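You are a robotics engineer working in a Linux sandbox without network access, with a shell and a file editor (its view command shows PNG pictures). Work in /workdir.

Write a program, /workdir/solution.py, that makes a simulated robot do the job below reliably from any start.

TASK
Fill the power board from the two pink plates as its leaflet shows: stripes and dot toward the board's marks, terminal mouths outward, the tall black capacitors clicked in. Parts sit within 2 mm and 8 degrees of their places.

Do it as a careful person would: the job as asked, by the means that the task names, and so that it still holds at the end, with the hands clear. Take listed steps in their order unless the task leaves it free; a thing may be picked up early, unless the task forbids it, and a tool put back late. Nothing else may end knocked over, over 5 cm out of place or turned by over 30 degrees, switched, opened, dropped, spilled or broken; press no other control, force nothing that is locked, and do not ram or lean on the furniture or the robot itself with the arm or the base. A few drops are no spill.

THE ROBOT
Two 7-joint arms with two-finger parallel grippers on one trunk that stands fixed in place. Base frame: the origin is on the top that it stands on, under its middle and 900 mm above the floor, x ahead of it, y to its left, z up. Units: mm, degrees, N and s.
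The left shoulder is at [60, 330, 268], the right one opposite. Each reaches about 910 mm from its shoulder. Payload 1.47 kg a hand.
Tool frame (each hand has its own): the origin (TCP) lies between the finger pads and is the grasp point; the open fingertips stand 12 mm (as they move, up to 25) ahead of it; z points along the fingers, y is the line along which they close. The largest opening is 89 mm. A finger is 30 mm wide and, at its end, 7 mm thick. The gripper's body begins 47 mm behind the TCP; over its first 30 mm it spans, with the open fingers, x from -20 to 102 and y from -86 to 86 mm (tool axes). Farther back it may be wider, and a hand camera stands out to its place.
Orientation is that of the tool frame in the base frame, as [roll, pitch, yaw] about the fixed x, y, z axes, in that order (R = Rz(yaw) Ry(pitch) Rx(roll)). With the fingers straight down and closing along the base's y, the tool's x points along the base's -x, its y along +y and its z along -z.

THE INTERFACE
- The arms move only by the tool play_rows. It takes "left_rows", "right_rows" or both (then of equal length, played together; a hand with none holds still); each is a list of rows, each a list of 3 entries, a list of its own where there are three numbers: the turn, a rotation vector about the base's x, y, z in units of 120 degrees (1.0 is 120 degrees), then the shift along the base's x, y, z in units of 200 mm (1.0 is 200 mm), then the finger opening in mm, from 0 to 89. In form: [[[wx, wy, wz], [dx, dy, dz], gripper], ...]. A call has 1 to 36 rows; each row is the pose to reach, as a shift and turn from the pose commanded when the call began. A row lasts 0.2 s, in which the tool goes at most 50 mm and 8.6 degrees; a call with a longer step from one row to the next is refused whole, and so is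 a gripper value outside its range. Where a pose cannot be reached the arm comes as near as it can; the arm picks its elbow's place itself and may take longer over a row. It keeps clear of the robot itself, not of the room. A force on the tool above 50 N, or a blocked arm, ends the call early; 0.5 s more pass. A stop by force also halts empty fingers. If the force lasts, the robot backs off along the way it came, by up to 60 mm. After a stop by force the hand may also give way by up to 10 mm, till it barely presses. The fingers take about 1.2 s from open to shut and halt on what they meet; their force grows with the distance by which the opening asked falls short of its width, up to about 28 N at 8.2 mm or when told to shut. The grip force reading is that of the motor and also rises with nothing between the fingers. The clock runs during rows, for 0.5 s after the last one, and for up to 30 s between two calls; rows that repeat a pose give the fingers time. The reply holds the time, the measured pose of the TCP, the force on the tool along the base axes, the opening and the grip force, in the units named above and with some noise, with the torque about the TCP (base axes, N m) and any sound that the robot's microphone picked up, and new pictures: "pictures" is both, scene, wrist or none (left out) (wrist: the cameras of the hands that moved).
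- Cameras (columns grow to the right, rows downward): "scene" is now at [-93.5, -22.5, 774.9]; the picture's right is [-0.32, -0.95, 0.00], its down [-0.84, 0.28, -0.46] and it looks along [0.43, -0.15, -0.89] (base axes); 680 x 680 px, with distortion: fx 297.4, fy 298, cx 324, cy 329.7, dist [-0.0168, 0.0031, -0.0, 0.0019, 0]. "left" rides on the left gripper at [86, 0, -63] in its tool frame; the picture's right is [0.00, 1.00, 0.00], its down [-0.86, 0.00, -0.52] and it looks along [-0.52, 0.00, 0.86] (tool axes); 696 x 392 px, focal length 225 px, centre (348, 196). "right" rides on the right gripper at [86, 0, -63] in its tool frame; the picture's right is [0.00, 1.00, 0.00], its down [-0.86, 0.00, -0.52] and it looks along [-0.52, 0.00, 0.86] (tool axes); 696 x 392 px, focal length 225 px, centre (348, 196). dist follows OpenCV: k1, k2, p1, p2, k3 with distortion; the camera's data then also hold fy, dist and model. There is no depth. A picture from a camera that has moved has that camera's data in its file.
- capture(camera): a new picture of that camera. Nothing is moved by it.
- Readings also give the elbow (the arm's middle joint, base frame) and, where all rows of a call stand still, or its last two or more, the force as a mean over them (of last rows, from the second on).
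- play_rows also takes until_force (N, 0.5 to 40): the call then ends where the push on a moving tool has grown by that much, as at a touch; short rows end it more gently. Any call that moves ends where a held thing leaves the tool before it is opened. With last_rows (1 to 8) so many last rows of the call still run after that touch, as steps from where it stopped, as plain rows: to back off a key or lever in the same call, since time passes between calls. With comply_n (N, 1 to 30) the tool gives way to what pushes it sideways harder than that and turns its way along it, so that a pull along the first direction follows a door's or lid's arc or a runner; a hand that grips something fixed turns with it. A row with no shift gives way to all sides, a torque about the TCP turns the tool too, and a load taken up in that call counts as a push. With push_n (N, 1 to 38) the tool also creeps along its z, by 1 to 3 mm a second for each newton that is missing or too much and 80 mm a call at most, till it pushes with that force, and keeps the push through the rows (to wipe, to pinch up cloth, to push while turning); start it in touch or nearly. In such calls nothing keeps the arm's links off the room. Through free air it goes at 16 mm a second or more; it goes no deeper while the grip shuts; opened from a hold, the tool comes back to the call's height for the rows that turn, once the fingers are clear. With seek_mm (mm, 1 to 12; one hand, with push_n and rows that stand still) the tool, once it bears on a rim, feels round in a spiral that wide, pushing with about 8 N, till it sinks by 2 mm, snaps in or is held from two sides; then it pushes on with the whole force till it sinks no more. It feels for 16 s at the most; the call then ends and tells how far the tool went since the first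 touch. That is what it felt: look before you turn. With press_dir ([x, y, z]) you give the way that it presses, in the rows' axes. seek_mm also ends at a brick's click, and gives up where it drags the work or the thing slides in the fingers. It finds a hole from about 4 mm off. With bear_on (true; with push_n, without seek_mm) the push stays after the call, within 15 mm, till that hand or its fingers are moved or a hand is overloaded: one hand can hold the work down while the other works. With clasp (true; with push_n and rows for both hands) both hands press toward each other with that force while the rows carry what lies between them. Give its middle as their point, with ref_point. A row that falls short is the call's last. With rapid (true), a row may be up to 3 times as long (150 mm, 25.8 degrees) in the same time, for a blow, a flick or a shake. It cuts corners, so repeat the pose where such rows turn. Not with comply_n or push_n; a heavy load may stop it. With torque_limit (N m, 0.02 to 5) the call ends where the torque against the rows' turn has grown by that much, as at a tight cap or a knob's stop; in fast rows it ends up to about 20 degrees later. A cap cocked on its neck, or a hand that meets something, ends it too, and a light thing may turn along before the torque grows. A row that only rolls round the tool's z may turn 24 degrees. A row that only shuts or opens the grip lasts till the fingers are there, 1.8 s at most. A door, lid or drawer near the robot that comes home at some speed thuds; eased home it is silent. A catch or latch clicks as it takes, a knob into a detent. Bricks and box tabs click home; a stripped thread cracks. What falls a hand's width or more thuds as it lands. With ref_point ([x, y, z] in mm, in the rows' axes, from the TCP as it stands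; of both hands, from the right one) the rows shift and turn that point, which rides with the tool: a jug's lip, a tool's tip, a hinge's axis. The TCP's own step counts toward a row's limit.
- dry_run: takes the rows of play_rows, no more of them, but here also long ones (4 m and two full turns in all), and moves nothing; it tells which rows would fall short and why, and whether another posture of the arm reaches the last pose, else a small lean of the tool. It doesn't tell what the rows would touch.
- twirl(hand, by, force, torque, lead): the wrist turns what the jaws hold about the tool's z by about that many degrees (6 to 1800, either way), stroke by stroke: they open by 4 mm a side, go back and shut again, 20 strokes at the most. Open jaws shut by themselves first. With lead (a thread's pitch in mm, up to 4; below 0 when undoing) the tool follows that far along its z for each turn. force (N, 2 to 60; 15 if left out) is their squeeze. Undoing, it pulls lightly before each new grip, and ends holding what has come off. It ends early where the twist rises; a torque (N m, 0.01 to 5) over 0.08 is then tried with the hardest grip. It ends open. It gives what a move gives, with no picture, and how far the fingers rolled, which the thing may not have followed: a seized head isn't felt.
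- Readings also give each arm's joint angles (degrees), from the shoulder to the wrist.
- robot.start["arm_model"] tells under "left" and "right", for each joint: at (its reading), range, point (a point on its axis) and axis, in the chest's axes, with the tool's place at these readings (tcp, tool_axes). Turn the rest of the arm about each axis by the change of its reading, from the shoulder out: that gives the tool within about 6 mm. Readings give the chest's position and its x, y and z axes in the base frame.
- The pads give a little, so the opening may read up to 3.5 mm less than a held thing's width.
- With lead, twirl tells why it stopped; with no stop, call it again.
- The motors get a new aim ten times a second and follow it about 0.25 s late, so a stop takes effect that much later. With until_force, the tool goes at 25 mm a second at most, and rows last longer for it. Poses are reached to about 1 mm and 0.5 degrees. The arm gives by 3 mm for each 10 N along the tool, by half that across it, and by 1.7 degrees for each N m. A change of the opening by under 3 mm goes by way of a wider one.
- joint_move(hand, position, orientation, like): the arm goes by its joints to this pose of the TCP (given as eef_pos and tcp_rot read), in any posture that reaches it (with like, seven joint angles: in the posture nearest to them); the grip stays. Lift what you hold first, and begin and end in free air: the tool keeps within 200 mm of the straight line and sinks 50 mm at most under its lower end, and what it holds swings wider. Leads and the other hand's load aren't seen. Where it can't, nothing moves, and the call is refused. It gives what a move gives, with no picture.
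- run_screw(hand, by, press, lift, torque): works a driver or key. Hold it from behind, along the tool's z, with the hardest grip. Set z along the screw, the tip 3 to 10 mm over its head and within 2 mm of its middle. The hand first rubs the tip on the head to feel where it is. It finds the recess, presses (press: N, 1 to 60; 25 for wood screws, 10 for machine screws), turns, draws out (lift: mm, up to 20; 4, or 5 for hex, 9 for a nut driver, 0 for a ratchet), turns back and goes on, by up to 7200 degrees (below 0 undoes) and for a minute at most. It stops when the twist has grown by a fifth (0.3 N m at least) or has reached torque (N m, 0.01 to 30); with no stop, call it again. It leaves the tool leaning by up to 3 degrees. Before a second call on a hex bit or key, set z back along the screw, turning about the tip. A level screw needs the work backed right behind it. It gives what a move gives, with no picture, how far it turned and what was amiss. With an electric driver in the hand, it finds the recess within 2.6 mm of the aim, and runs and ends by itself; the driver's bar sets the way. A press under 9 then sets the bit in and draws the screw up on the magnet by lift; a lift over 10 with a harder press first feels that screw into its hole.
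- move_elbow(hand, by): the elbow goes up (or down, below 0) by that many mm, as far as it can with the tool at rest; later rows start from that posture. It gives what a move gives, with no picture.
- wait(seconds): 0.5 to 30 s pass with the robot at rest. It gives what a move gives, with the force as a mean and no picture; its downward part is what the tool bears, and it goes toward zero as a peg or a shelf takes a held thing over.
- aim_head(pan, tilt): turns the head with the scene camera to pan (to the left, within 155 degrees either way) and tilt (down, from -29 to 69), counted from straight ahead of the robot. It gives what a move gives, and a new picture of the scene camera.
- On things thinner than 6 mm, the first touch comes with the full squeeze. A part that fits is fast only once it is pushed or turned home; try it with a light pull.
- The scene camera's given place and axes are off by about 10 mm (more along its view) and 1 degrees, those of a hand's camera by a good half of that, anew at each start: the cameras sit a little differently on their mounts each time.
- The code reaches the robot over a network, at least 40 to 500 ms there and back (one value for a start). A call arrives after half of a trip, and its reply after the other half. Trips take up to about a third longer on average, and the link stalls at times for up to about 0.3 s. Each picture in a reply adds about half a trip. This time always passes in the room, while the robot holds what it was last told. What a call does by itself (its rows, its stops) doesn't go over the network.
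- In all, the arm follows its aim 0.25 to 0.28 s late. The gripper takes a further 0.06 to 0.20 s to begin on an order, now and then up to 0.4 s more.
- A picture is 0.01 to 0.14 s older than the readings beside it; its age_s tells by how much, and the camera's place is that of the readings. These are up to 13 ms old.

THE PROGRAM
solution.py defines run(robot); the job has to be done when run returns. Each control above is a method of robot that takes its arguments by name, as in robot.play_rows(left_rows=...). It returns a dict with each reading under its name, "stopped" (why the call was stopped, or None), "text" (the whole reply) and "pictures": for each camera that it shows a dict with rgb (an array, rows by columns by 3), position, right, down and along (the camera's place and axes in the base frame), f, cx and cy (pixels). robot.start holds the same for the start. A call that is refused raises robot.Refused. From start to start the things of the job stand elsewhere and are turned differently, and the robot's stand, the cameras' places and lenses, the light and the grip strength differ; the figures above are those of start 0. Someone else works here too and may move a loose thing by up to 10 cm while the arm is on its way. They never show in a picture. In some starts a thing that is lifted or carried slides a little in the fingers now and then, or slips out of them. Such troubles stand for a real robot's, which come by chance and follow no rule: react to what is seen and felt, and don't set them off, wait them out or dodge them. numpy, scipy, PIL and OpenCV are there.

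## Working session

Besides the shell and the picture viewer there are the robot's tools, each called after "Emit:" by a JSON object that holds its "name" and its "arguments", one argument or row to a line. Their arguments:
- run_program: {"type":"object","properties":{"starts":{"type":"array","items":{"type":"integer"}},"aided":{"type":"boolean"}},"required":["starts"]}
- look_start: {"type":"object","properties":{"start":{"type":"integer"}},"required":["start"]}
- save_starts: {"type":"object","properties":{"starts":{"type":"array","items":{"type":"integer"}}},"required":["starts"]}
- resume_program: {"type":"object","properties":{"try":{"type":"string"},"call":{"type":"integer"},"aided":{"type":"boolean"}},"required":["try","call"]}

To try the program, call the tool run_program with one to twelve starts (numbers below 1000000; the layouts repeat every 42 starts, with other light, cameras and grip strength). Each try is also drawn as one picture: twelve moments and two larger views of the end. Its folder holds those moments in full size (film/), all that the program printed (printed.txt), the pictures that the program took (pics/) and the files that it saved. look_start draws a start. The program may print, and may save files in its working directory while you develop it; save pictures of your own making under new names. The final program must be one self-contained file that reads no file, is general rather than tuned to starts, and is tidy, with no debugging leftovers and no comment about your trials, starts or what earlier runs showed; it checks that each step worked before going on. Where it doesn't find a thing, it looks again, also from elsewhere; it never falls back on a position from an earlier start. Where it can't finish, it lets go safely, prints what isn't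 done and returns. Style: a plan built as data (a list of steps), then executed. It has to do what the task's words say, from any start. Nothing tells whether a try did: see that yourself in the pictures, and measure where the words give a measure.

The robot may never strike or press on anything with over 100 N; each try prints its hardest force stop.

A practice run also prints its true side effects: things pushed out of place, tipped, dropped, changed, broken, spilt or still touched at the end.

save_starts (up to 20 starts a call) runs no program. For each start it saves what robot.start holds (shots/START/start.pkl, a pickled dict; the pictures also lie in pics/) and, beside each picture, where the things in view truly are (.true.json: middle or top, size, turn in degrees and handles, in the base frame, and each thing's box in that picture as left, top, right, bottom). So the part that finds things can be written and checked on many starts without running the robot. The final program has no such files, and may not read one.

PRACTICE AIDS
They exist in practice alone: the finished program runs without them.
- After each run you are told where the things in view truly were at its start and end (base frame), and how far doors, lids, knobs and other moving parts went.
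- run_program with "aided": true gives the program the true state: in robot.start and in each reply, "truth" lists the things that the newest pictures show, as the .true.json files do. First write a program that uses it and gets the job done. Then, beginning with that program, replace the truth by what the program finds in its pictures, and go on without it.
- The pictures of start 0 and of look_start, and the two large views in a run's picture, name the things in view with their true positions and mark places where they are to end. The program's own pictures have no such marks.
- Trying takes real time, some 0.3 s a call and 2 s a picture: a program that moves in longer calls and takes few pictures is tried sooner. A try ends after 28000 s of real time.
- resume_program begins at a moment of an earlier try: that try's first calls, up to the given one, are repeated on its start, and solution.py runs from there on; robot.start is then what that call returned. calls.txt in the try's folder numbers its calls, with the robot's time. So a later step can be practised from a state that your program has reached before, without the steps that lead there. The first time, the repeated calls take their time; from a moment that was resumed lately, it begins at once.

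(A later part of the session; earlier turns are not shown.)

```bash
cd /workdir && cat src/a_head.py src/b_kin.py
```

```text
"""Fill the power board from the two pink plates in the order of its leaflet.

Lengths are in mm, angles in degrees, forces in N. A pose is a pair (position, rotation matrix).
"""
from dataclasses import dataclass, field
from functools import cached_property, lru_cache
from heapq import heappop, heappush
from itertools import chain, islice, product

import cv2
import numpy as np
from scipy.ndimage import distance_transform_edt
from scipy.optimize import least_squares
from scipy.spatial.transform import Rotation

X, Y, Z = np.eye(3)


class Trouble(Exception):
    """A step did not work."""


class NoWay(Trouble):
    """An arm cannot get where it should, and has not tried."""


# ---------------------------------------------------------------- geometry

def rot_z(angle):
    c, s = np.cos(np.radians(angle)), np.sin(np.radians(angle))
    return np.array([[c, -s, 0], [s, c, 0], [0, 0, 1]])


def rot_y(angle):
    c, s = np.cos(np.radians(angle)), np.sin(np.radians(angle))
    return np.array([[c, 0, s], [0, 1, 0], [-s, 0, c]])


def rot_vec(vector):
    return cv2.Rodrigues(np.radians(np.asarray(vector, float)))[0]


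def turn_between(first, second):
    """The rotation vector that takes the first orientation to the second."""
    return Rotation.from_matrix(second @ first.T).as_rotvec(degrees=True)


def angle_between(first, second):
    return length(turn_between(first, second))


def wrap(angle):
    return (np.asarray(angle) + 180) % 360 - 180


def yaw_of(rotation):
    return np.degrees(np.arctan2(rotation[1, 0], rotation[0, 0]))


def compose(outer, inner):
    return outer[0] + outer[1] @ inner[0], outer[1] @ inner[1]


def invert(pose):
    return -pose[1].T @ pose[0], pose[1].T


def shifted(pose, shift):
    return pose[0] + shift, pose[1]


def turned(pose, angle):
    return pose[0], pose[1] @ rot_z(angle)


def to_world(pose, points):
    return np.asarray(points) @ pose[1].T + pose[0]


def to_local(pose, points):
    return (np.asarray(points) - pose[0]) @ pose[1]


def flat_pose(x, y, z, yaw):
    return np.array([x, y, z], float), rot_z(yaw)


def pointing_down(heading, lean=0.0):
    """Tool orientation whose camera looks toward `heading`; lean > 0 lowers the camera's side."""
    return rot_z(heading) @ rot_y(-lean) @ np.diag([-1.0, 1.0, -1.0])


def length(vector):
    return float(np.linalg.norm(vector))


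# ---------------------------------------------------------------- the arms' kinematics

SHOULDER = {"left": np.array([60.0, 330.0, 268.0]), "right": np.array([60.0, -330.0, 268.0])}
JOINT_SIGN = {"left": np.array([-1, 1, -1, 1, -1, 1, -1]), "right": np.ones(7)}
JOINT_LOW = np.array([-175, -116, -175, -3, -175, -95, -175.0])
JOINT_HIGH = np.array([175, 118, 175, 181, 175, 178, 175.0])
UPPER_ARM = np.array([52.5, 0, 293])
FOREARM = np.array([-77.5, 0, 342.5])
WRIST_TO_TCP = np.array([-76, 0, 246.7])
# The right arm works close to its own base, which it reaches only with the wrist turned over.
WRIST_ROLL = {"left": 0.0, "right": -158.0}


def arm_frames(hand, joints):
    """Poses of the shoulder, upper arm, forearm, wrist and tool."""
    q = np.asarray(joints) * JOINT_SIGN[hand]
    shoulder = SHOULDER[hand], rot_z(q[0])
    upper = SHOULDER[hand], shoulder[1] @ rot_y(q[1]) @ rot_z(q[2])
    fore = to_world(upper, UPPER_ARM), upper[1] @ rot_y(q[3])
    wrist = to_world(fore, FOREARM), fore[1] @ rot_z(q[4]) @ rot_y(q[5])
    return shoulder, upper, fore, wrist, (to_world(wrist, WRIST_TO_TCP), wrist[1] @ rot_z(q[6] + 180))


def tool_pose(hand, joints):
    return arm_frames(hand, joints)[-1]


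def solve_joints(hand, pose, last_joint):
    """All joint angles within the ranges that reach the pose with the last joint as given."""
    sign = JOINT_SIGN[hand]
    wrist = pose[1] @ rot_z(-180 - last_joint * sign[6])
    reach = wrist.T @ (pose[0] - SHOULDER[hand]) - WRIST_TO_TCP
    upper, fore = length(UPPER_ARM), length(FOREARM)
    bend = (reach @ reach - upper ** 2 - fore ** 2) / (2 * upper * fore)
    if abs(bend) > 1:
        return []
    q4 = np.degrees(np.arccos(bend) + np.arctan2(*UPPER_ARM[::2]) - np.arctan2(*FOREARM[::2]))
    span = rot_y(-q4) @ UPPER_ARM + FOREARM
    ratio = span[2] / np.hypot(*reach[::2])
    if abs(ratio) > 1:
        return []
    found = []
    for branch in (1, -1):
        q6 = np.degrees(branch * np.arccos(ratio) - np.arctan2(*reach[::2]))
        bent = rot_y(q6) @ reach
        q5 = np.degrees(np.arctan2(span[1], span[0]) - np.arctan2(bent[1], bent[0]))
        arm = wrist @ rot_y(-q6) @ rot_z(-q5) @ rot_y(-q4)
        for side in (1, -1):
            q1, q2, q3 = np.degrees([np.arctan2(side * arm[1, 2], side * arm[0, 2]),
                                     side * np.arccos(np.clip(arm[2, 2], -1, 1)),
                                     np.arctan2(side * arm[2, 1], -side * arm[2, 0])])
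            joints = wrap(np.array([q1, q2, q3, 0, q5, q6, 0]) * sign)
            joints[3], joints[6] = q4, last_joint
            if np.all(joints > JOINT_LOW + 2) and np.all(joints < JOINT_HIGH - 2):
                found.append(joints)
    return found


def strain(hand, joints):
    """How awkward a posture is: wrist rolled from how the arm likes it, elbow swung out, joints near their ends."""
    near_limit = np.maximum(0, 18 - np.minimum(joints - JOINT_LOW, JOINT_HIGH - joints))
    return abs(joints[4] - WRIST_ROLL[hand]) / 15 + (joints[2] / 70) ** 2 + near_limit.sum() / 3


def postures(hand, pose, near=None):
    """Distinct postures for a tool pose, first those that are handy and close to the posture `near`."""
    def cost(joints):
        return strain(hand, joints) + (0 if near is None else np.abs(joints - near)[:6].max() / 50)

    found = [joints for last_joint in np.arange(-164, 165, 4.0) for joints in solve_joints(hand, pose, last_joint)
             if abs(joints[2]) < 110 and abs(joints[0]) < 150 and abs(joints[4] - WRIST_ROLL[hand]) < 150]
    distinct = []
    for joints in sorted(found, key=cost):
        if all(np.abs(joints - other).max() > 12 for other in distinct):
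            distinct.append(joints)
    return distinct


def follow(hand, joints, pose):
    """The posture that a short straight move from `joints` to the pose ends in, or None."""
    twist = turn_between(tool_pose(hand, joints)[1], pose[1]) @ pose[1][:, 2]
    middle = joints[6] + twist * JOINT_SIGN[hand][6]
    near = [q for step in range(-24, 25, 3) for q in solve_joints(hand, pose, middle + step)]
    best = min(near, key=lambda q: length(q - joints), default=None)
    return best if best is not None and np.abs(best - joints).max() < 60 else None


# ---------------------------------------------------------------- keeping clear of things

def box_points(x, y, z, spacing=14.0):
    """Points on the faces of a box given by three (low, high) ranges."""
    axes = [np.linspace(*ends, int(np.ceil((ends[1] - ends[0]) / spacing)) + 1) for ends in (x, y, z)]
    points = np.array(list(product(*axes)))
    ends = np.array([x, y, z])
    return points[np.any((points == ends[:, 0]) | (points == ends[:, 1]), axis=1)]


def fingertip_reach(opening):
    """How far the fingertips stand ahead of the TCP."""
    return float(np.interp(opening, [0, 15, 30, 45, 60, 75, 89], [24.8, 25.4, 25, 23.7, 21, 17, 12]))


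def finger_boxes(opening):
    """Ranges in the tool frame that the two fingers fill, from their tips back."""
    tip, gap = fingertip_reach(opening), opening / 2
    pieces = ((0, 7, 9, 0), (0, 14, 42, 9), (0, 28, 58, 42), (0, 51, 85, 58))
    return [((-15.5, 15.5), tuple(sorted((side * (gap + inner), side * (gap + outer)))), (tip - back, tip - front))
            for inner, outer, back, front in pieces for side in (1, -1)]


HAND_BODY = np.vstack([box_points((-22, 22), (-50, 50), (-80, -47)),
                       box_points((-37, 37), (-50, 50), (-160, -110)),
                       box_points((-59, -30), (-18, 18), (-127, -82)),
                       box_points((72, 100), (-18, 18), (-100, -55)),
                       box_points((100, 112), (-18, 18), (-100, -70))])


@lru_cache(maxsize=None)
def finger_points(opening):
    return np.vstack([box_points(*ranges, spacing=6.0 if k < 4 else 14.0)
                      for k, ranges in enumerate(finger_boxes(opening))])


def box_distance(points, ranges):
    ends = np.asarray(ranges, float)
    beyond = np.maximum(ends[:, 0] - points, points - ends[:, 1])
    return np.linalg.norm(np.maximum(beyond, 0), axis=-1) + np.minimum(beyond.max(axis=-1), 0)


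def rod_distance(points, first, second, radius):
    axis = np.subtract(second, first)
    share = np.clip((points - first) @ axis / (axis @ axis), 0, 1)
    return np.linalg.norm(points - first - share[:, None] * axis, axis=-1) - radius


# Keep-out zones of the work place: the shelf, its side wall, the bins under it, the foot of the head's mast.
FURNITURE = (((448, 900), (-52, 900), (136, 160)),
             ((448, 900), (-52, 10), (0, 232)),
             ((510, 900), (-52, 900), (0, 200)),
             ((-70, 102), (-30, 30), (60, 112)),
             ((-50, 75), (-60, 60), (0, 60)))
LEAFLET_FOOT, LEAFLET_LEAN = 445.0, np.radians(30)


def furniture_distance(points):
    leaflet = np.maximum((LEAFLET_FOOT - points[:, 0]) * np.cos(LEAFLET_LEAN) + points[:, 2] * np.sin(LEAFLET_LEAN),
                         np.maximum(points[:, 1] + 52, points[:, 2] - 270))
    mast = rod_distance(points, (10, 0, 0), (10, 0, 900), 38)
    return np.min([leaflet, mast] + [box_distance(points, ranges) for ranges in FURNITURE], axis=0)


def hand_points(opening, load=None):
    return np.vstack([HAND_BODY, finger_points(round(opening))] + ([] if load is None else [load]))


def link_spheres(hand, joints):
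    """Middles and radii of spheres round the wrist, and last four round the forearm."""
    fore, wrist = arm_frames(hand, joints)[2:4]
    middles = np.vstack([to_world(wrist, [(0, -15, 0), (0, 35, 0), (0, -35, 0), (-76, 0, 0), (-76, 0, 60)]),
                         to_world(fore, [(0, 0, 0), (-77.5, 0, 90), (-77.5, 0, 180), (-77.5, 0, 260)])])
    return middles, np.array([52, 45, 45, 45, 40, 70, 52, 50, 50])


def arm_clearance(hand, joints, opening, load=None):
    """The least distance of the hand, its load and the forearm from furniture and from the robot's own body."""
    shoulder, upper, _, _, tool = arm_frames(hand, joints)
    middles, radii = link_spheres(hand, joints)
    points = np.vstack([to_world(tool, hand_points(opening, load)), middles])
    radii = np.r_[np.zeros(len(points) - len(radii)), radii]
    rods = [(top * (1, 1, 0), top) for top in SHOULDER.values()]
    rods += [to_world(shoulder, [(0, -45, 0), (0, 45, 0)]), to_world(upper, [(0, 0, 0), (0, 0, 200)])]
    body = np.min([rod_distance(points[:-4], *rod, 64) for rod in rods], axis=0)
    return min((furniture_distance(points) - radii).min(), (body - radii[:-4]).min())


def lowest_point(hand, joints, opening, load=None):
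    middles, radii = link_spheres(hand, joints)
    return min(to_world(tool_pose(hand, joints), hand_points(opening, load))[:, 2].min(), (middles[:, 2] - radii).min())


TALLEST_THING = 60.0


def leg_is_free(hand, start, goal, opening, load):
    """Whether a move by the joints comes hardly nearer to anything than its ends are."""
    shares = np.linspace(0, 1, int(np.abs(goal - start).max() / 6) + 3)
    path = [start + share * (goal - start) for share in shares]
    for measure, wanted in ((lowest_point, TALLEST_THING + 7), (arm_clearance, 13.0)):
        first, last = (min(wanted, measure(hand, q, opening, load) - 3) for q in (start, goal))
        for share, q in zip(shares[1:-1], path[1:-1]):
            if measure(hand, q, opening, load) < min(wanted, first + 40 * share, last + 40 * (1 - share)):
                return False
    return True


def by_ways(hand, start, goal, opening, load):
    """Free postures near the direct way between two others: higher, or nearer to the open middle of the bench."""
    level = max(tool_pose(hand, joints)[0][2] for joints in (start, goal))
    for share in np.linspace(0, 1, 5):
        joints = start + share * (goal - start)
        place, rotation = tool_pose(hand, joints)
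        toward = (place - SHOULDER[hand]) * (1, 1, 0)
        ahead = X * (290 - place[0])
        for shift, rise in product((0 * Z, ahead / 2, ahead, toward * (300 / length(toward) - 1)), (12, 45, 110, 200)):
            via = follow(hand, joints, (np.r_[(place + shift)[:2], level + rise], rotation))
            if (via is not None and arm_clearance(hand, via, opening, load) > 13
                    and lowest_point(hand, via, opening, load) > TALLEST_THING + 7):
                yield via


def route(hand, start, goal, opening, load=None):
    """Postures to pass on a short, low and free way from one posture to another, or None."""
    if leg_is_free(hand, start, goal, opening, load):
        return [goal]
    nodes = [start, goal, *by_ways(hand, start, goal, opening, load)]
    heights = [tool_pose(hand, joints)[0][2] for joints in nodes]
    queue, reached = [(0.0, 0.0, [0])], set()
    while queue:
        _, cost, path = heappop(queue)
        last = path[-1]
        if last in reached or (last and not leg_is_free(hand, nodes[path[-2]], nodes[last], opening, load)):
            continue
        if last == 1:
            return [nodes[index] for index in path[1:]]
        reached.add(last)
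        for index in set(range(len(nodes))) - reached if len(path) < 5 else ():
            more = cost + 25 + length(nodes[index] - nodes[last]) + abs(heights[index] - heights[last]) / 3
            heappush(queue, (more + 1.2 * length(goal - nodes[index]), more, path + [index]))
    return None


def split_leg(hand, start, goal):
    """Cut a move by the joints into pieces in which the tool stays near a straight line."""
    places = np.array([tool_pose(hand, start + share * (goal - start))[0] for share in np.linspace(0, 1, 7)])
    stray = rod_distance(places, places[0], places[-1] + 1e-3, 0).max()
    sink = min(places[0, 2], places[-1, 2]) - places[:, 2].min()
    if stray < 90 and sink < 20 and np.abs(goal - start)[:6].max() < 120:
        return [goal]
    middle = (start + goal) / 2
    return split_leg(hand, start, middle) + split_leg(hand, middle, goal)
```

```bash
cd /workdir && cat src/c_view.py src/d_parts.py
```

```text
# ---------------------------------------------------------------- pictures

# Ranges of log(red / green), log(blue / green) and log brightness, once the plates' pink is scaled to PINK.
COLOURS = {
    "pink": ((0.36, 0.46), (0.08, 0.16), (4.3, 5.2)),
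    "black": ((0.0, 0.45), (-0.1, 0.14), (0.0, 4.22)),
    "dark": ((-0.1, 0.45), (-0.3, 0.14), (0.0, 3.75)),
    "grey": ((0.0, 0.25), (0.0, 0.09), (4.1, 5.1)),
    "white": ((-0.02, 0.26), (-0.03, 0.09), (4.6, 6.0)),
    "mirror": ((0.02, 0.35), (0.02, 0.14), (4.2, 6.0)),
    "steel": ((0.02, 0.34), (0.02, 0.14), (3.5, 6.0)),
    "blue": ((-0.4, 0.08), (0.33, 0.56), (3.6, 5.0)),
    "brown": ((0.36, 0.65), (-0.32, -0.08), (4.0, 4.85)),
    "copper": ((0.25, 0.85), (-1.05, -0.25), (3.5, 4.8)),
    "green": ((-0.52, -0.03), (-0.55, -0.25), (3.9, 5.1)),
    "orange": ((0.5, 0.82), (-0.66, -0.24), (4.0, 5.1)),
    "purple": ((0.22, 0.55), (0.28, 0.72), (3.8, 4.75)),
    "red": ((0.7, 1.2), (-0.1, 0.1), (4.3, 4.8)),
    "yellow": ((0.16, 0.42), (-1.15, -0.55), (4.1, 5.15)),
}
COLOUR_SLACK = np.array([0.06, 0.08, 0.2], np.float32)
PINK = np.array([160, 100, 115], np.float32)
CAMERA_MOUNT = np.array([86.0, 0, -63]), np.array([[0, 1, 0], [-0.8555, 0, -0.5178], [-0.5178, 0, 0.8555]]).T
CAMERA_DOUBT = np.array([6.0, 6.0, 6.0, 0.6, 0.6, 0.6, 0.7])


@dataclass
class Camera:
    """A hand's camera and its errors as learnt from the board: the mount's shift and turn, per cent of focal length."""
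    error: np.ndarray = field(default_factory=lambda: np.zeros(7))
    cast: np.ndarray = field(default_factory=lambda: np.ones(3, np.float32))
    pink: np.ndarray = field(default_factory=PINK.copy)

    def mount(self):
        return compose(CAMERA_MOUNT, (self.error[:3], rot_vec(self.error[3:6])))


class View:
    """One picture of a hand's camera and the tool pose at which it was taken."""

    def __init__(self, picture, tool, opening, camera):
        self.rgb = picture["rgb"].astype(np.float32)
        self.given_focal, self.centre = picture["f"], np.array([picture["cx"], picture["cy"]])
        self.tool, self.opening, self.camera = tool, opening, camera

    @property
    def pose(self):
        return compose(self.tool, self.camera.mount())

    @property
    def focal(self):
        return self.given_focal * (1 + self.camera.error[6] / 100)

    def project(self, points):
        local = to_local(self.pose, points)
        return local[..., :2] / np.maximum(local[..., 2:], 1.0) * self.focal + self.centre

    def rays(self, pixels):
        flat = (np.asarray(pixels, float) - self.centre) / self.focal
        return np.concatenate([flat, np.ones(flat.shape[:-1] + (1,))], axis=-1) @ self.pose[1].T

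    def on_level(self, pixels, height):
        origin, rays = self.pose[0], self.rays(pixels)
        return origin + rays * (height - origin[2]) / np.minimum(rays[..., 2:], -1e-3)

    def inside(self, pixels, margin=1):
        return np.all((pixels >= margin) & (pixels <= np.array(self.rgb.shape[1::-1]) - 1 - margin), axis=-1)

    def sample(self, pixels):
        """Colours at a 2-D array of pixel positions."""
        pixels = pixels.astype(np.float32)
        return cv2.remap(self.rgb, pixels[..., 0], pixels[..., 1], cv2.INTER_CUBIC, borderMode=cv2.BORDER_REPLICATE)

    @cached_property
    def balanced(self):
        """Red, green and blue without the camera's colour cast, which the white bench shows."""
        white = (self.rgb.max(axis=2) < 1.22 * self.rgb.min(axis=2)) & (self.rgb[..., 1] > 80)
        if white.mean() > 0.2:
            self.camera.cast = np.median(self.rgb[white] / self.rgb[white][:, 1:2], axis=0)
        return np.moveaxis(self.rgb / self.camera.cast + 1, -1, 0)

    @property
    def pinkish(self):
        red, green, blue = self.balanced
        return (red > 1.27 * green) & (red < 1.8 * green) & (blue > green) & (blue < 0.88 * red) & (red > 50)

    @property
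    def greenish(self):
        red, green, blue = self.balanced + 4
        return (green > 1.2 * red) & (green > 1.08 * blue)

    @cached_property
    def colours(self):
        """For each pixel how well it fits each of the COLOURS, and last whether the fingers leave it free."""
        pink = self.rgb[self.pinkish]
        if len(pink) > 2500:
            self.camera.pink = np.median(pink, axis=0)
        logs = np.log(self.rgb * (PINK / self.camera.pink) + 15)
        traits = np.dstack([logs[..., 0] - logs[..., 1], logs[..., 2] - logs[..., 1], logs.mean(axis=2)])
        free = np.zeros(traits.shape[:2], np.uint8)
        free[1:-1, 1:-1] = 1
        for ranges in finger_boxes(self.opening):
            corners = self.project(to_world(self.tool, list(product(*ranges))))
            cv2.fillConvexPoly(free, cv2.convexHull(np.round(corners).astype(np.int32)), 0)
        excess = [(np.maximum(low - traits, traits - high) / COLOUR_SLACK).max(axis=2)
                  for low, high in (np.float32(ranges).T for ranges in COLOURS.values())]
        return np.array([np.clip(1 - beyond, 0, 1) * free for beyond in excess] + [free], np.float32)

    def colour_at(self, points, colour):
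        """The entries of `colours` where the points show."""
        pixels = np.clip(self.project(points) + 0.5, 0, np.array(self.rgb.shape[1::-1]) - 1).astype(int)
        return self.colours[colour, pixels[..., 1], pixels[..., 0]], self.colours[-1, pixels[..., 1], pixels[..., 0]]


def grid(half_x, half_y, step):
    """A level grid of points about the origin; columns run along x, rows along y."""
    xs, ys = (np.arange(-round(half / step), round(half / step) + 1) * step for half in (half_x, half_y))
    return np.stack(np.broadcast_arrays(xs[None, :], ys[:, None], 0.0), axis=-1)


def peak_offset(before, peak, after):
    return 0.5 * (before - after) / np.minimum(before + after - 2 * peak, -1e-6)


# ---------------------------------------------------------------- the parts

class Solid:
    """A convex prism: an outline drawn counter-clockwise, from `low` to `high` along the third axis of `frame`.

    Only `crisp` solids have edges to measure by; `tone` is 1 or -1 for a mark brighter or darker than all round it.
    """

    def __init__(self, outline, low, high, colour, frame=np.eye(3), crisp=True, tone=0):
        outline, n = np.asarray(outline, float), len(outline)
        sides = np.roll(outline, -1, axis=0) - outline
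        outward = np.c_[sides[:, 1], -sides[:, 0], np.zeros(n)] / np.linalg.norm(sides, axis=1)[:, None]
        self.corners = np.vstack([np.c_[outline, np.full(n, level)] for level in (low, high)]) @ frame.T
        self.normals = np.vstack([outward, -Z, Z]) @ frame.T
        self.offsets = np.sum(self.normals * self.corners[[*range(n), 0, n]], axis=1)
        self.colour, self.tone = colour, tone
        # Rows of two corners and the two faces that meet between them.
        edges = [(n + k, n + (k + 1) % n, k, n + 1) for k in range(n)]
        if high - low > 0.5:
            edges += [(k, (k + 1) % n, k, n) for k in range(n)] + [(k, n + k, k, (k - 1) % n) for k in range(n)]
        self.edges = np.array(edges if crisp else [], int).reshape(-1, 4)

    def entry(self, origin, rays):
        """The multiple of each ray at which it enters the solid; infinite where it misses."""
        pace = rays @ self.normals.T
        reach = (self.offsets - self.normals @ origin) / np.where(np.abs(pace) < 1e-9, 1e-9, pace)
        enters = np.where(pace < 0, reach, -np.inf).max(axis=-1)
        leaves = np.where(pace >= 0, reach, np.inf).min(axis=-1)
        return np.where((enters < leaves) & (enters > 0), enters, np.inf)


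def rect(width, depth, u=0.0, v=0.0):
    return np.array([(-1, -1), (1, -1), (1, 1), (-1, 1)]) * (width / 2, depth / 2) + (u, v)


def arc(radius, angles):
    return radius * np.c_[np.cos(np.radians(angles)), np.sin(np.radians(angles))]


def disc(radius, u=0.0, v=0.0, sides=28):
    return arc(radius, np.arange(sides) * 360 / sides) + (u, v)


def mark(outline, level, colour, **options):
    return Solid(outline, level - 0.1, level + 0.05, colour, **options)


FRONT = np.array([X, Z, -Y]).T


def bridge_solids():
    return [Solid(rect(18.3, 18.3), 0, 10.2, "black"), mark(disc(2.65, -5, -5, 12), 10.2, "red", tone=1),
            mark(rect(14, 2.6, 0, 4), 10.2, "white", crisp=False)]


def terminal_solids(colour, ways):
    solids = [Solid(rect(10 * ways - 0.65, 13.5), 0, 18.1, colour)]
    for u in (np.arange(ways) - (ways - 1) / 2) * 10:
        screw = mark(disc(2.75, u, 1.05, 12), 18.1, "white", crisp=colour != "grey")
        solids += [screw, mark(rect(5.2, 3.8, u, 7.7), 6.75, "dark", frame=FRONT, tone=-1)]
    return solids


def relay_solids():
    return [Solid(rect(28.2, 12.4), 0, 20.2, "orange"), mark(rect(4, 11, -10.5), 20.2, "black", tone=-1)]


def fuse_solids():
    return [Solid(disc(6.9), 0, 17.9, "black"), Solid(disc(6.0), 17.9, 25.0, "brown"),
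            mark(rect(10.5, 1.3), 25.0, "black", tone=-1)]


def can_solids(colour, radius, height, lid):
    stripe = np.vstack([arc(radius + 0.2, np.linspace(-35, 35, 5)), arc(lid + 0.5, [35, -35])])
    return [Solid(disc(radius), 0, height, colour), Solid(stripe, 0, height + 0.1, "white"),
            mark(disc(lid), height + 0.1, "white", tone=1)]


def transformer_solids():
    return [Solid(rect(42.8, 36.25), 0, 20.8, "blue"), Solid(rect(30.3, 26.5), 20.8, 32.2, "blue"),
            mark(rect(26.3, 9.2, 0, -6.9), 32.2, "white", tone=1)]


def choke_solids():
    solids = [Solid(rect(27.4, 17.6), 0, 2.6, "black")]
    for angle in range(0, 360, 30):
        frame = rot_y(angle)
        wound = 30 < angle % 180 < 150
        along, across = 16 * frame[2, 0], 16 * frame[2, 2]
        solids.append(Solid(disc(4.5 + 0.6 * wound, 0, across + 9.5, 10), along - 3.6, along + 3.6,
                            "copper" if wound else "yellow", frame=frame @ np.array([Y, Z, X]).T, crisp=False))
    return solids


def regulator_solids():
    comb = [(rect(1.3, 13.6, u, 1.1), "steel") for u in np.linspace(-16.75, 16.75, 7)]
    comb.append((rect(34.8, 2.2, 0, -6.8), "mirror"))
    return ([Solid(outline, 0, 37.4, colour, crisp=False) for outline, colour in comb]
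            + [mark(outline, 37.4, colour, tone=1) for outline, colour in comb]
            + [Solid(rect(9.4, 4.1, 0, -9.95), 9.8, 19.1, "black")])


PIN_LENGTH = 6.3


@dataclass
class Span:
    """Two opposite faces to grip: their distance, half their length, the heights between which they are gripped."""
    width: float
    half: float
    low: float
    high: float
    wider: tuple = None     # ranges of a piece that stands out beyond them


@dataclass(eq=False)
class Kind:
    """A kind of part. Its frame lies in the middle of its underside, turned as the board's frame when it is set."""
    name: str
    solids: list
    pins: list
    places: list
    spans: dict             # by the direction in the part's frame along which the fingers close
    two_way: bool = False   # may be set turned by half a turn
    clicks: bool = False
    pointer: tuple = None   # of a round part: points on the mark that tells its turn, and the mark's tone

    def __post_init__(self):
        corners = np.vstack([solid.corners for solid in self.solids])
        self.ranges = np.c_[corners.min(axis=0), corners.max(axis=0)]
        self.middle = self.ranges.mean(axis=1)
        self.tips = np.array([(u, v, -PIN_LENGTH) for u, v in self.pins])
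        self.round = self.pointer is not None
        body = box_points(*self.ranges, spacing=7.0)
        if self.round:
            body[:, :2] *= np.minimum(1, self.ranges[1, 1] / np.hypot(*body[:, :2].T).clip(1))[:, None]
        self.hull = np.vstack([body, self.tips])


@dataclass(eq=False)
class Part:
    kind: Kind
    pose: tuple
    sure: bool = True       # which way round it is

    @property
    def middle(self):
        return to_world(self.pose, self.kind.middle)

    @property
    def upright(self):
        return self.pose[1][2, 2] > 0.9


def pin_pair(half):
    return [(-half, 0), (half, 0)]


def round_spans(diameter, low, high):
    return {direction: Span(diameter, 0, low, high) for direction in (90, 60, 120, 0, 30, 150)}


FILM = Kind("film capacitor", [Solid(rect(25.5, 10.5), 0, 18.2, "yellow")], pin_pair(11.25), [(-84, -28), (-40, -28)],
            {90: Span(11, 13, 4, 18), 0: Span(26, 5, 4, 18)}, two_way=True)
BRIDGE = Kind("bridge rectifier", bridge_solids(), list(product((-6, 6), (-6, 6))), [(-42, 8)],
              {90: Span(19, 9, 2, 10), 0: Span(19, 9, 2, 10)})
MAINS = Kind("mains terminal", terminal_solids("grey", 3), pin_pair(10), [(-70, -64)],
             {90: Span(14, 14, 4, 18), 0: Span(30, 7, 4, 18)})
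TERMINAL = Kind("output terminal", terminal_solids("green", 2), pin_pair(5), [(22, -64), (76, -64)],
                {90: Span(14, 10, 4, 18), 0: Span(20, 7, 4, 18)})
RELAY = Kind("output relay", relay_solids(), [(-11, 3.75), (-11, -3.75), (10, 0)], [(22, -28), (76, -28)],
             {90: Span(13, 14, 4, 20), 0: Span(29, 6, 4, 20)})
FILTER = Kind("filter capacitor", can_solids("purple", 7.9, 24.2, 5.65), pin_pair(3.75), [(-4, 8), (29, 8), (62, 8)],
              round_spans(16, 6, 24), pointer=(np.c_[arc(7, np.arange(-36, 37, 3)), np.full(25, 24.2)], 1))
FUSE = Kind("fuse holder", fuse_solids(), pin_pair(3.75), [(94, 8)], round_spans(14, 5, 17), two_way=True,
            pointer=(np.c_[np.linspace(-4.5, 4.5, 13), np.zeros(13), np.full(13, 25.0)], -1))
TRANSFORMER = Kind("transformer", transformer_solids(), [(-7.5, 12.5), (7.5, 12.5), (-15, -12.5), (15, -12.5)],
                   [(-76, 52)], {90: Span(37, 21, 5, 21), 0: Span(44, 18, 5, 21)})
CHOKE = Kind("ring choke", choke_solids(), list(product((-10, 10), (-6, 6))), [(-84, 8)],
             {90: Span(11, 12, 8, 28, ((-14, 14), (-9, 9), (0, 4))), 0: Span(28, 3, 10, 22)}, two_way=True)
REGULATOR = Kind("regulator", regulator_solids(), pin_pair(12.7), [(82, 52)],
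                 {0: Span(35, 8, 15, 37), 90: Span(16, 17, 15, 37, ((-6, 6), (-13, -8), (0, 27)))})
SNAP_IN = Kind("snap-in capacitor", can_solids("black", 12.25, 39.6, 8.9), pin_pair(5), [(-14, 52), (30, 52)],
               round_spans(25, 15, 39), clicks=True,
               pointer=(np.c_[arc(11, np.arange(-36, 37, 3)), np.full(25, 39.6)], 1))
# In the order of the leaflet's steps.
KINDS = (FILM, BRIDGE, MAINS, TERMINAL, RELAY, FILTER, FUSE, TRANSFORMER, CHOKE, REGULATOR, SNAP_IN)


def rest_pose(kind, up, spot, yaw):
    """A part's pose on a level surface, with its middle over `spot` and the direction `up` of its frame on top.

    A part on its side points with its pins toward `yaw`.
    """
    first = X if abs(up[2]) > 0.5 else -Z
    rotation = rot_z(yaw) @ np.array([first, np.cross(up, first), up])
    depth = kind.ranges[1, 1] if kind.round and abs(up[2]) < 0.5 else -(kind.hull @ up).min()
    return spot - (rotation @ kind.middle) * (1, 1, 0) + Z * depth, rotation


def rest_ups(kind):
    """The directions of a part's frame that can be on top when it rests on a level surface."""
    sides = [rot_z(angle)[:, 0] for angle in range(0, 360, 60 if kind.round else 90)]
    return sides + [-Z] + [Z] * (len(kind.pins) > 2)
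```

```bash
cd /workdir && cat src/e_board.py src/f_fit.py src/f_look.py
```

```text
# ---------------------------------------------------------------- finding the board

BOARD_HEIGHT = 19.0
PADS = np.array([(place[0] + u, place[1] + v, 0) for kind in KINDS for place in kind.places for u, v in kind.pins])


@lru_cache(maxsize=None)
def pad_templates(step):
    """A solder pad, a dark hole in a bright ring, as cameras of different sharpness show it."""
    radius = np.linalg.norm(grid(6.0, 6.0, step), axis=-1)
    ring = np.where(radius < 1.2, 0, np.where(radius < 2.4, 1, 0.15)).astype(np.float32)
    cut = round(3.0 / step)
    return [cv2.GaussianBlur(ring, (0, 0), blur / step)[cut:-cut, cut:-cut] for blur in (0.4, 0.65, 0.85)]


def pad_likeness(view, pixels, step):
    grey = view.sample(pixels).mean(axis=2)
    return np.max([cv2.matchTemplate(grey, template, cv2.TM_CCOEFF_NORMED) for template in pad_templates(step)], axis=0)


def spot_board(view, height):
    """The rough pose of the board anywhere in the picture, by the pattern of its pads; or None."""
    points = grid(230, 260, 0.5) + view.on_level(view.centre, height)
    match, points = pad_likeness(view, view.project(points), 0.5), points[6:-6, 6:-6]
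    peaks = (match == cv2.dilate(match, np.ones((9, 9)))) & (match > 0.7) & view.inside(view.project(points), 4)
    spots = points[peaks][np.argsort(-match[peaks])[:100], :2]
    if len(spots) < 6:
        return None
    best = (0, None, None)
    for yaw, scale in product(np.arange(0, 360, 1.5), (0.94, 0.97, 1.0, 1.03, 1.06)):
        middles = spots[:, None] - scale * (PADS @ rot_z(yaw).T)[None, :, :2]
        cells = np.floor((middles - middles.min(axis=(0, 1))) / 2.5).astype(int)
        votes = np.zeros(cells.max(axis=(0, 1)) + 2, np.float32)
        np.add.at(votes, (cells[..., 0], cells[..., 1]), 1)
        votes = votes[1:, 1:] + votes[:-1, 1:] + votes[1:, :-1] + votes[:-1, :-1]
        if votes.max() > best[0]:
            offset = cells - np.unravel_index(votes.argmax(), votes.shape)
            best = (votes.max(), yaw, np.nonzero(np.all((offset >= 0) & (offset <= 1), axis=-1)))
    count, yaw, (spot, pad) = best
    if count < max(6, 0.3 * min(len(spots), len(PADS))):
        return None
    seen = view.project(np.c_[spots[spot], np.full(len(spot), height)])
    middle = np.median(spots[spot] - (PADS[pad] @ rot_z(yaw).T)[:, :2], axis=0)
    fit = least_squares(lambda x: (view.project(to_world(flat_pose(*x), PADS[pad])) - seen).ravel(),
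                        [*middle, height, yaw], loss="soft_l1")
    return flat_pose(*fit.x)


def find_pads(view, board, search=2.0):
    """Which pads show near where the board's pose puts them, and at which pixels."""
    step = 0.2
    patch = grid(3.0 + search, 3.0 + search, step)
    found, pixels = [], []
    for index, pad in enumerate(PADS):
        where = view.project(to_world(board, pad + patch))
        if not view.inside(where).all():
            continue
        match = pad_likeness(view, where, step)
        row, col = np.unravel_index(match.argmax(), match.shape)
        if match[row, col] > 0.8 and 0 < min(row, col) and max(row, col) < len(match) - 1:
            fine = np.array([col + peak_offset(*match[row, col - 1:col + 2]),
                             row + peak_offset(*match[row - 1:row + 2, col])]) - len(match) // 2
            found.append(index)
            pixels.append(view.project(to_world(board, pad + np.r_[fine * step, 0])))
    return np.array(found, int), np.array(pixels).reshape(-1, 2)


def calibrate(camera, sightings, board):
    """Fit the camera's mount and the board's pose to (view, pad numbers, pixels); gives the pose and the misfit."""
    def misfit(x):
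        camera.error = x[3:]
        pose = flat_pose(x[0], x[1], BOARD_HEIGHT, x[2])
        seen = [(view.project(to_world(pose, PADS[pads])) - pixels).ravel() for view, pads, pixels in sightings]
        return np.concatenate(seen + [x[3:] / CAMERA_DOUBT * 0.5])

    x = least_squares(misfit, np.r_[board[0][:2], yaw_of(board[1]), camera.error], loss="soft_l1", f_scale=0.5).x
    return flat_pose(x[0], x[1], BOARD_HEIGHT, x[2]), float(np.std(misfit(x)[:-7]))


def track_board(view, board):
    """The board's pose in this view, starting from a pose within 2 mm; None if too few pads agree."""
    pads, pixels = find_pads(view, board)
    if len(pads) < 2:
        return None
    start = np.r_[board[0], yaw_of(board[1])]

    def misfit(x):
        seen = (view.project(to_world(flat_pose(*x), PADS[pads])) - pixels).ravel()
        return np.r_[seen, (x - start) * [0.05, 0.05, 1.0, 1.0]]

    fit = least_squares(misfit, start, loss="soft_l1", f_scale=0.3)
    agree = np.linalg.norm(misfit(fit.x)[:-4].reshape(-1, 2), axis=1) < 0.7
    return flat_pose(*fit.x) if agree.sum() >= max(2, 0.6 * len(pads)) else None


# ---------------------------------------------------------------- measuring a part by its edges

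@lru_cache(maxsize=None)
def finger_solids(opening):
    return [Solid(rect(x[1] - x[0], y[1] - y[0], np.mean(x), np.mean(y)), *z, "black")
            for x, y, z in finger_boxes(opening)]


def covered(view, points, others):
    """Which points the fingers or other parts hide from the camera."""
    hidden = np.zeros(len(points), bool)
    eye, middle = view.pose[0], points.mean(axis=0)
    near = [(part.kind.solids, part.pose) for part in others if rod_distance(part.pose[0][None], eye, middle, 0)[0] < 80]
    for solids, pose in [(finger_solids(round(view.opening, 1)), view.tool)] + near:
        origin = to_local(pose, eye)
        rays = to_local(pose, points) - origin
        for solid in solids:
            hidden |= solid.entry(origin, rays) < 1
    return hidden


def edge_samples(view, solids, pose, others):
    """Rows for points along a part's visible edges: the point and the edge's direction in its frame, and the tone."""
    eye = to_local(pose, view.pose[0])
    spacing = 1.5 * length(eye) / view.focal
    rows = []
    for solid in solids:
        facing = solid.normals @ eye > solid.offsets
        for first, second, one, other in solid.edges:
            crease = solid.normals[one] @ solid.normals[other] < 0.7
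            if facing[one] != facing[other] or (crease and facing[one]):
                way = solid.corners[second] - solid.corners[first]
                count = max(1, int(length(way) / spacing))
                shares = ((np.arange(count) + 0.5) / count)[slice(1, -1) if count > 3 else slice(None)]
                rows += [[*(solid.corners[first] + share * way), *(way / length(way)), solid.tone] for share in shares]
    rows = np.array(rows)
    rays = rows[:, :3] - eye
    depth = np.min([solid.entry(eye, rays) for solid in solids], axis=0)
    shown = depth > 1 - 0.5 / np.linalg.norm(rays, axis=1)
    world = to_world(pose, rows[:, :3])
    return rows[shown & view.inside(view.project(world), 6) & ~covered(view, world, others)]


def match_edges(view, pose, samples, search):
    """For each edge point the nearest edge in the picture: its pixel, the normal, and whether there is one."""
    points, directions, tones = samples[:, :3], samples[:, 3:6], samples[:, 6:7]
    pixels = view.project(to_world(pose, points))
    along = view.project(to_world(pose, points + directions)) - pixels
    along /= np.maximum(np.linalg.norm(along, axis=1, keepdims=True), 1e-6)
    normals = along[:, ::-1] * (1, -1)
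    steps = np.arange(-search - 0.75, search + 0.76, 0.25)
    line = pixels[:, None] + steps[None, :, None] * normals[:, None]
    profile = sum(view.sample(line + side * along[:, None]) for side in (-1, 0, 1)) / 3
    rise = profile[:, 4:] - profile[:, :-4]
    change = np.linalg.norm(rise, axis=2) * (rise.sum(axis=2) * tones >= 0)
    inner, steps = change[:, 1:-1], steps[3:-3]
    peaks = (inner >= change[:, :-2]) & (inner > change[:, 2:]) & (inner > 0.035 * view.rgb.mean())
    best = np.where(peaks, inner * np.exp(-(steps / search) ** 2), 0).argmax(axis=1)
    rows = np.arange(len(points))
    offset = steps[best] + 0.25 * peak_offset(*(change[rows, best + k] for k in range(3))).clip(-1, 1)
    return pixels + offset[:, None] * normals, normals, peaks[rows, best]


STANDING = np.array([5, 5, 0.02, 0.05, 0.05, 15])
WIDE_SEARCH = (4, 2.5, 1.5, 1.5)


def fit_part(views, part, doubt, others=(), axes=None, searches=WIDE_SEARCH):
    """Refine a part's pose, which is off by about `doubt` in shift and turn along `axes` (its own, if none).

    Gives the pose and the share of its visible edges that the pictures bear out.
    """
    axes = part.pose[1] if axes is None else axes

    def moved(x):
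        return part.pose[0] + axes @ x[:3], rot_vec(axes @ x[3:]) @ part.pose[1]

    def misfit(x):
        pose = moved(x)
        return np.concatenate([np.sum((view.project(to_world(pose, points)) - pixels) * normals, axis=1)
                               for view, points, pixels, normals in matches])

    change = np.zeros(6)
    for search in searches:
        matches, count = [], 0
        for view in views:
            samples = edge_samples(view, part.kind.solids, moved(change), others)
            if len(samples):
                pixels, normals, found = match_edges(view, moved(change), samples, search)
                matches.append((view, samples[found, :3], pixels[found], normals[found]))
                count += len(samples)
        if count < 12:
            return part.pose, 0.0
        for scale in (search / 2, search / 3, search / 3):
            off = misfit(change)
            slope = np.array([misfit(change + 0.01 * unit) - off for unit in np.eye(6)]).T / 0.01
            weighted = slope.T / (1 + (off / scale) ** 2)
            change = change - np.linalg.solve(weighted @ slope + np.diag(doubt ** -2.0), weighted @ off + change / doubt ** 2)
    return moved(change), np.sum(np.abs(misfit(change)) < 0.8) / count


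# ---------------------------------------------------------------- recognising parts by their colours

def portrait(kind, eye, step):
    """A part as seen from `eye` in its frame: points, their colours, and 1 for those on it, -1 for a rim round it."""
    middle, reach = kind.ranges.mean(axis=1), length(np.ptp(kind.ranges, axis=1)) / 2 + 5
    axes = np.linalg.svd((eye - middle)[None])[2][::-1]
    rays = grid(reach, reach, step) @ axes + middle - eye
    entries = np.array([solid.entry(eye, rays) for solid in kind.solids])
    depth, shown = entries.min(axis=0), entries.argmin(axis=0)
    gap, (rows, cols) = distance_transform_edt(np.isinf(depth), step, return_indices=True)
    colours = np.array([list(COLOURS).index(solid.colour) for solid in kind.solids])[shown[rows, cols]]
    keep = (gap == 0) | ((gap > 1.2) & (gap < 4))
    return (eye + rays * depth[rows, cols][..., None])[keep], colours[keep], np.where(gap == 0, 1, -1)[keep]


@lru_cache(maxsize=None)
def sketch(kind, direction):
    """A portrait cut down to random points, every third of which is on the rim."""
    points, colours, signs = portrait(kind, np.array(direction) / length(direction) * 170 + Z * 15, 1.2)
    wanted = np.tile([1, 1, -1], 80)
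    chosen, random = np.zeros(len(wanted), int), np.random.default_rng(0)
    for sign in (1, -1):
        pool = random.permutation(np.flatnonzero(signs == sign))
        chosen[wanted == sign] = np.resize(pool, np.sum(wanted == sign))
    return points[chosen], colours[chosen], wanted


def likeness(views, kind, rotation, places, count):
    """For each place, how much the pictures look as if the part were there, up to 1."""
    total, seen = np.zeros((2, len(places), 2))
    for view in views:
        toward = (view.pose[0] - places) @ rotation - Z * 15
        directions = np.round(3 * toward / np.linalg.norm(toward, axis=1, keepdims=True))
        _, firsts, groups = np.unique(directions @ (1, 8, 64), return_index=True, return_inverse=True)
        for group, first in enumerate(firsts):
            points, colours, signs = (array[:count] for array in sketch(kind, tuple(directions[first])))
            fits, free = view.colour_at(places[groups == group, None] + points @ rotation.T, colours)
            sides = np.c_[signs > 0, signs < 0].astype(np.float32)
            total[groups == group] += fits @ sides
            seen[groups == group] += free @ sides
    return (total / np.maximum(seen, 0.4 * len(views) * count * np.array([2, 1]) / 3)) @ (1, -0.7)


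def shown_area(views, part, others):
    """The area in mm2, summed over the pictures, in which the part shows its own colours; and that in plain view."""
    matching = plain = 0.0
    for view in views:
        points, colours, signs = portrait(part.kind, to_local(part.pose, view.pose[0]), 0.5)
        points, colours = to_world(part.pose, points[signs > 0]), colours[signs > 0]
        fits, free = view.colour_at(points, colours)
        free = free * ~covered(view, points, others)
        matching, plain = matching + fits @ free / 4, plain + free.sum() / 4
    return matching, plain


def best_pose(views, kind, rotations, places, count):
    scores = np.array([likeness(views, kind, rotation, places, count) for rotation in rotations])
    turn, place = np.unravel_index(scores.argmax(), scores.shape)
    return (places[place], rotations[turn]), scores.max()


def find_parts(views, places, wanted):
    """The parts of the wanted kinds that stand on any of the places."""
    guesses = []
    for kind in set(wanted):
        scores = np.max([likeness(views, kind, rot_z(yaw), places, 60) for yaw in range(0, 180, 30)], axis=0)
        for _ in range(wanted.count(kind) + 1):
            if scores.max() < 0.35:
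                break
            spot = places[scores.argmax()]
            scores[np.linalg.norm(places - spot, axis=1) < 18] = 0
            pose, score = best_pose(views, kind, [rot_z(yaw) for yaw in range(0, 360, 15)],
                                    spot + grid(3, 3, 1).reshape(-1, 3), 240)
            guesses.append((score, Part(kind, pose)))
    parts = []
    for score, part in sorted(guesses, key=lambda guess: -guess[0]):
        apart = all(length(part.pose[0] - other.pose[0]) > 24 for other in parts)
        if score > 0.5 and apart and sum(other.kind is part.kind for other in parts) < wanted.count(part.kind):
            parts.append(part)
    return parts


def spun_to_mark(views, part):
    """A round part's pose, turned about its axis to where its mark shows best."""
    points, tone = part.kind.pointer
    turns = np.arange(0, 360, 2)
    spun = np.array([to_world(turned(part.pose, turn), points) for turn in turns])
    light = sum(np.log(view.sample(view.project(spun)).mean(axis=2).clip(5)).mean(axis=1) for view in views)
    return turned(part.pose, turns[np.argmax(tone * light)])


def measure_standing(views, part, others):
    """Measure a standing part and tell its way round by its marks.

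    Gives the share of its edges that the pictures bear out, and by how much (mm2) that way round fits best.
    """
    def fitted(pose, searches):
        return fit_part(views, Part(part.kind, pose), STANDING, others, searches=searches)

    pose, share = fitted(part.pose, WIDE_SEARCH)
    if share < 0.65:
        starts = [shifted(turned(part.pose, turn), part.pose[1] @ (0, v, 0))
                  for turn, v in product((0, -12, 12, 180, 168, 192), (0, -3, 3))]
        pose, share = max((fitted(start, WIDE_SEARCH) for start in starts), key=lambda fit: fit[1])
    if part.kind.pointer:
        pose = spun_to_mark(views, Part(part.kind, pose))
    ways = []
    for turn in (0,) if part.kind.two_way else (0, 90, 180, 270) if part.kind is BRIDGE else (0, 180):
        way, share = fitted(turned(pose, turn), WIDE_SEARCH[1:])
        matching, plain = shown_area(views, Part(part.kind, way), others)
        ways.append((matching - plain + 300 * share, way, share))
    ways.sort(key=lambda item: -item[0])
    evidence, part.pose, share = ways[0]
    return share, evidence - ways[1][0] if len(ways) > 1 else np.inf


def patches(view, mask, level, least):
    """The middles of the patches of the bench that a picture's mask marks, larger than `least` mm2, largest first."""
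    points = grid(210, 500, 4) + (240, -170, level)
    pixels = view.project(points).astype(np.float32)
    marked = cv2.remap(mask.astype(np.uint8), pixels[..., 0], pixels[..., 1], cv2.INTER_NEAREST)
    marked = cv2.morphologyEx(cv2.morphologyEx(marked, cv2.MORPH_OPEN, np.ones((2, 2))), cv2.MORPH_CLOSE, np.ones((5, 5)))
    count, labels = cv2.connectedComponents(marked)
    found = sorted((points[labels == label] for label in range(1, count)), key=len, reverse=True)
    return [np.r_[cv2.minAreaRect(patch[:, :2].astype(np.float32))[0], level] for patch in found if len(patch) * 16 > least]


def plate_places(views, middle):
    """Points all over the pink plate that lies round `middle`."""
    points = grid(150, 150, 3) + middle
    pink = np.mean([view.colour_at(points, 0)[0] for view in views], axis=0) > 0.6
    count, labels = cv2.connectedComponents(cv2.morphologyEx(pink.astype(np.uint8), cv2.MORPH_CLOSE, np.ones((7, 7))))
    if count < 2:
        raise Trouble("a pink plate is not where it was seen")
    largest = labels == 1 + np.bincount(labels.ravel())[1:].argmax()
    area = cv2.fillConvexPoly(np.zeros(pink.shape, np.uint8), cv2.convexHull(np.argwhere(largest)[:, ::-1].astype(np.int32)), 1)
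    return points[cv2.erode(area, np.ones((3, 3))) > 0]
```

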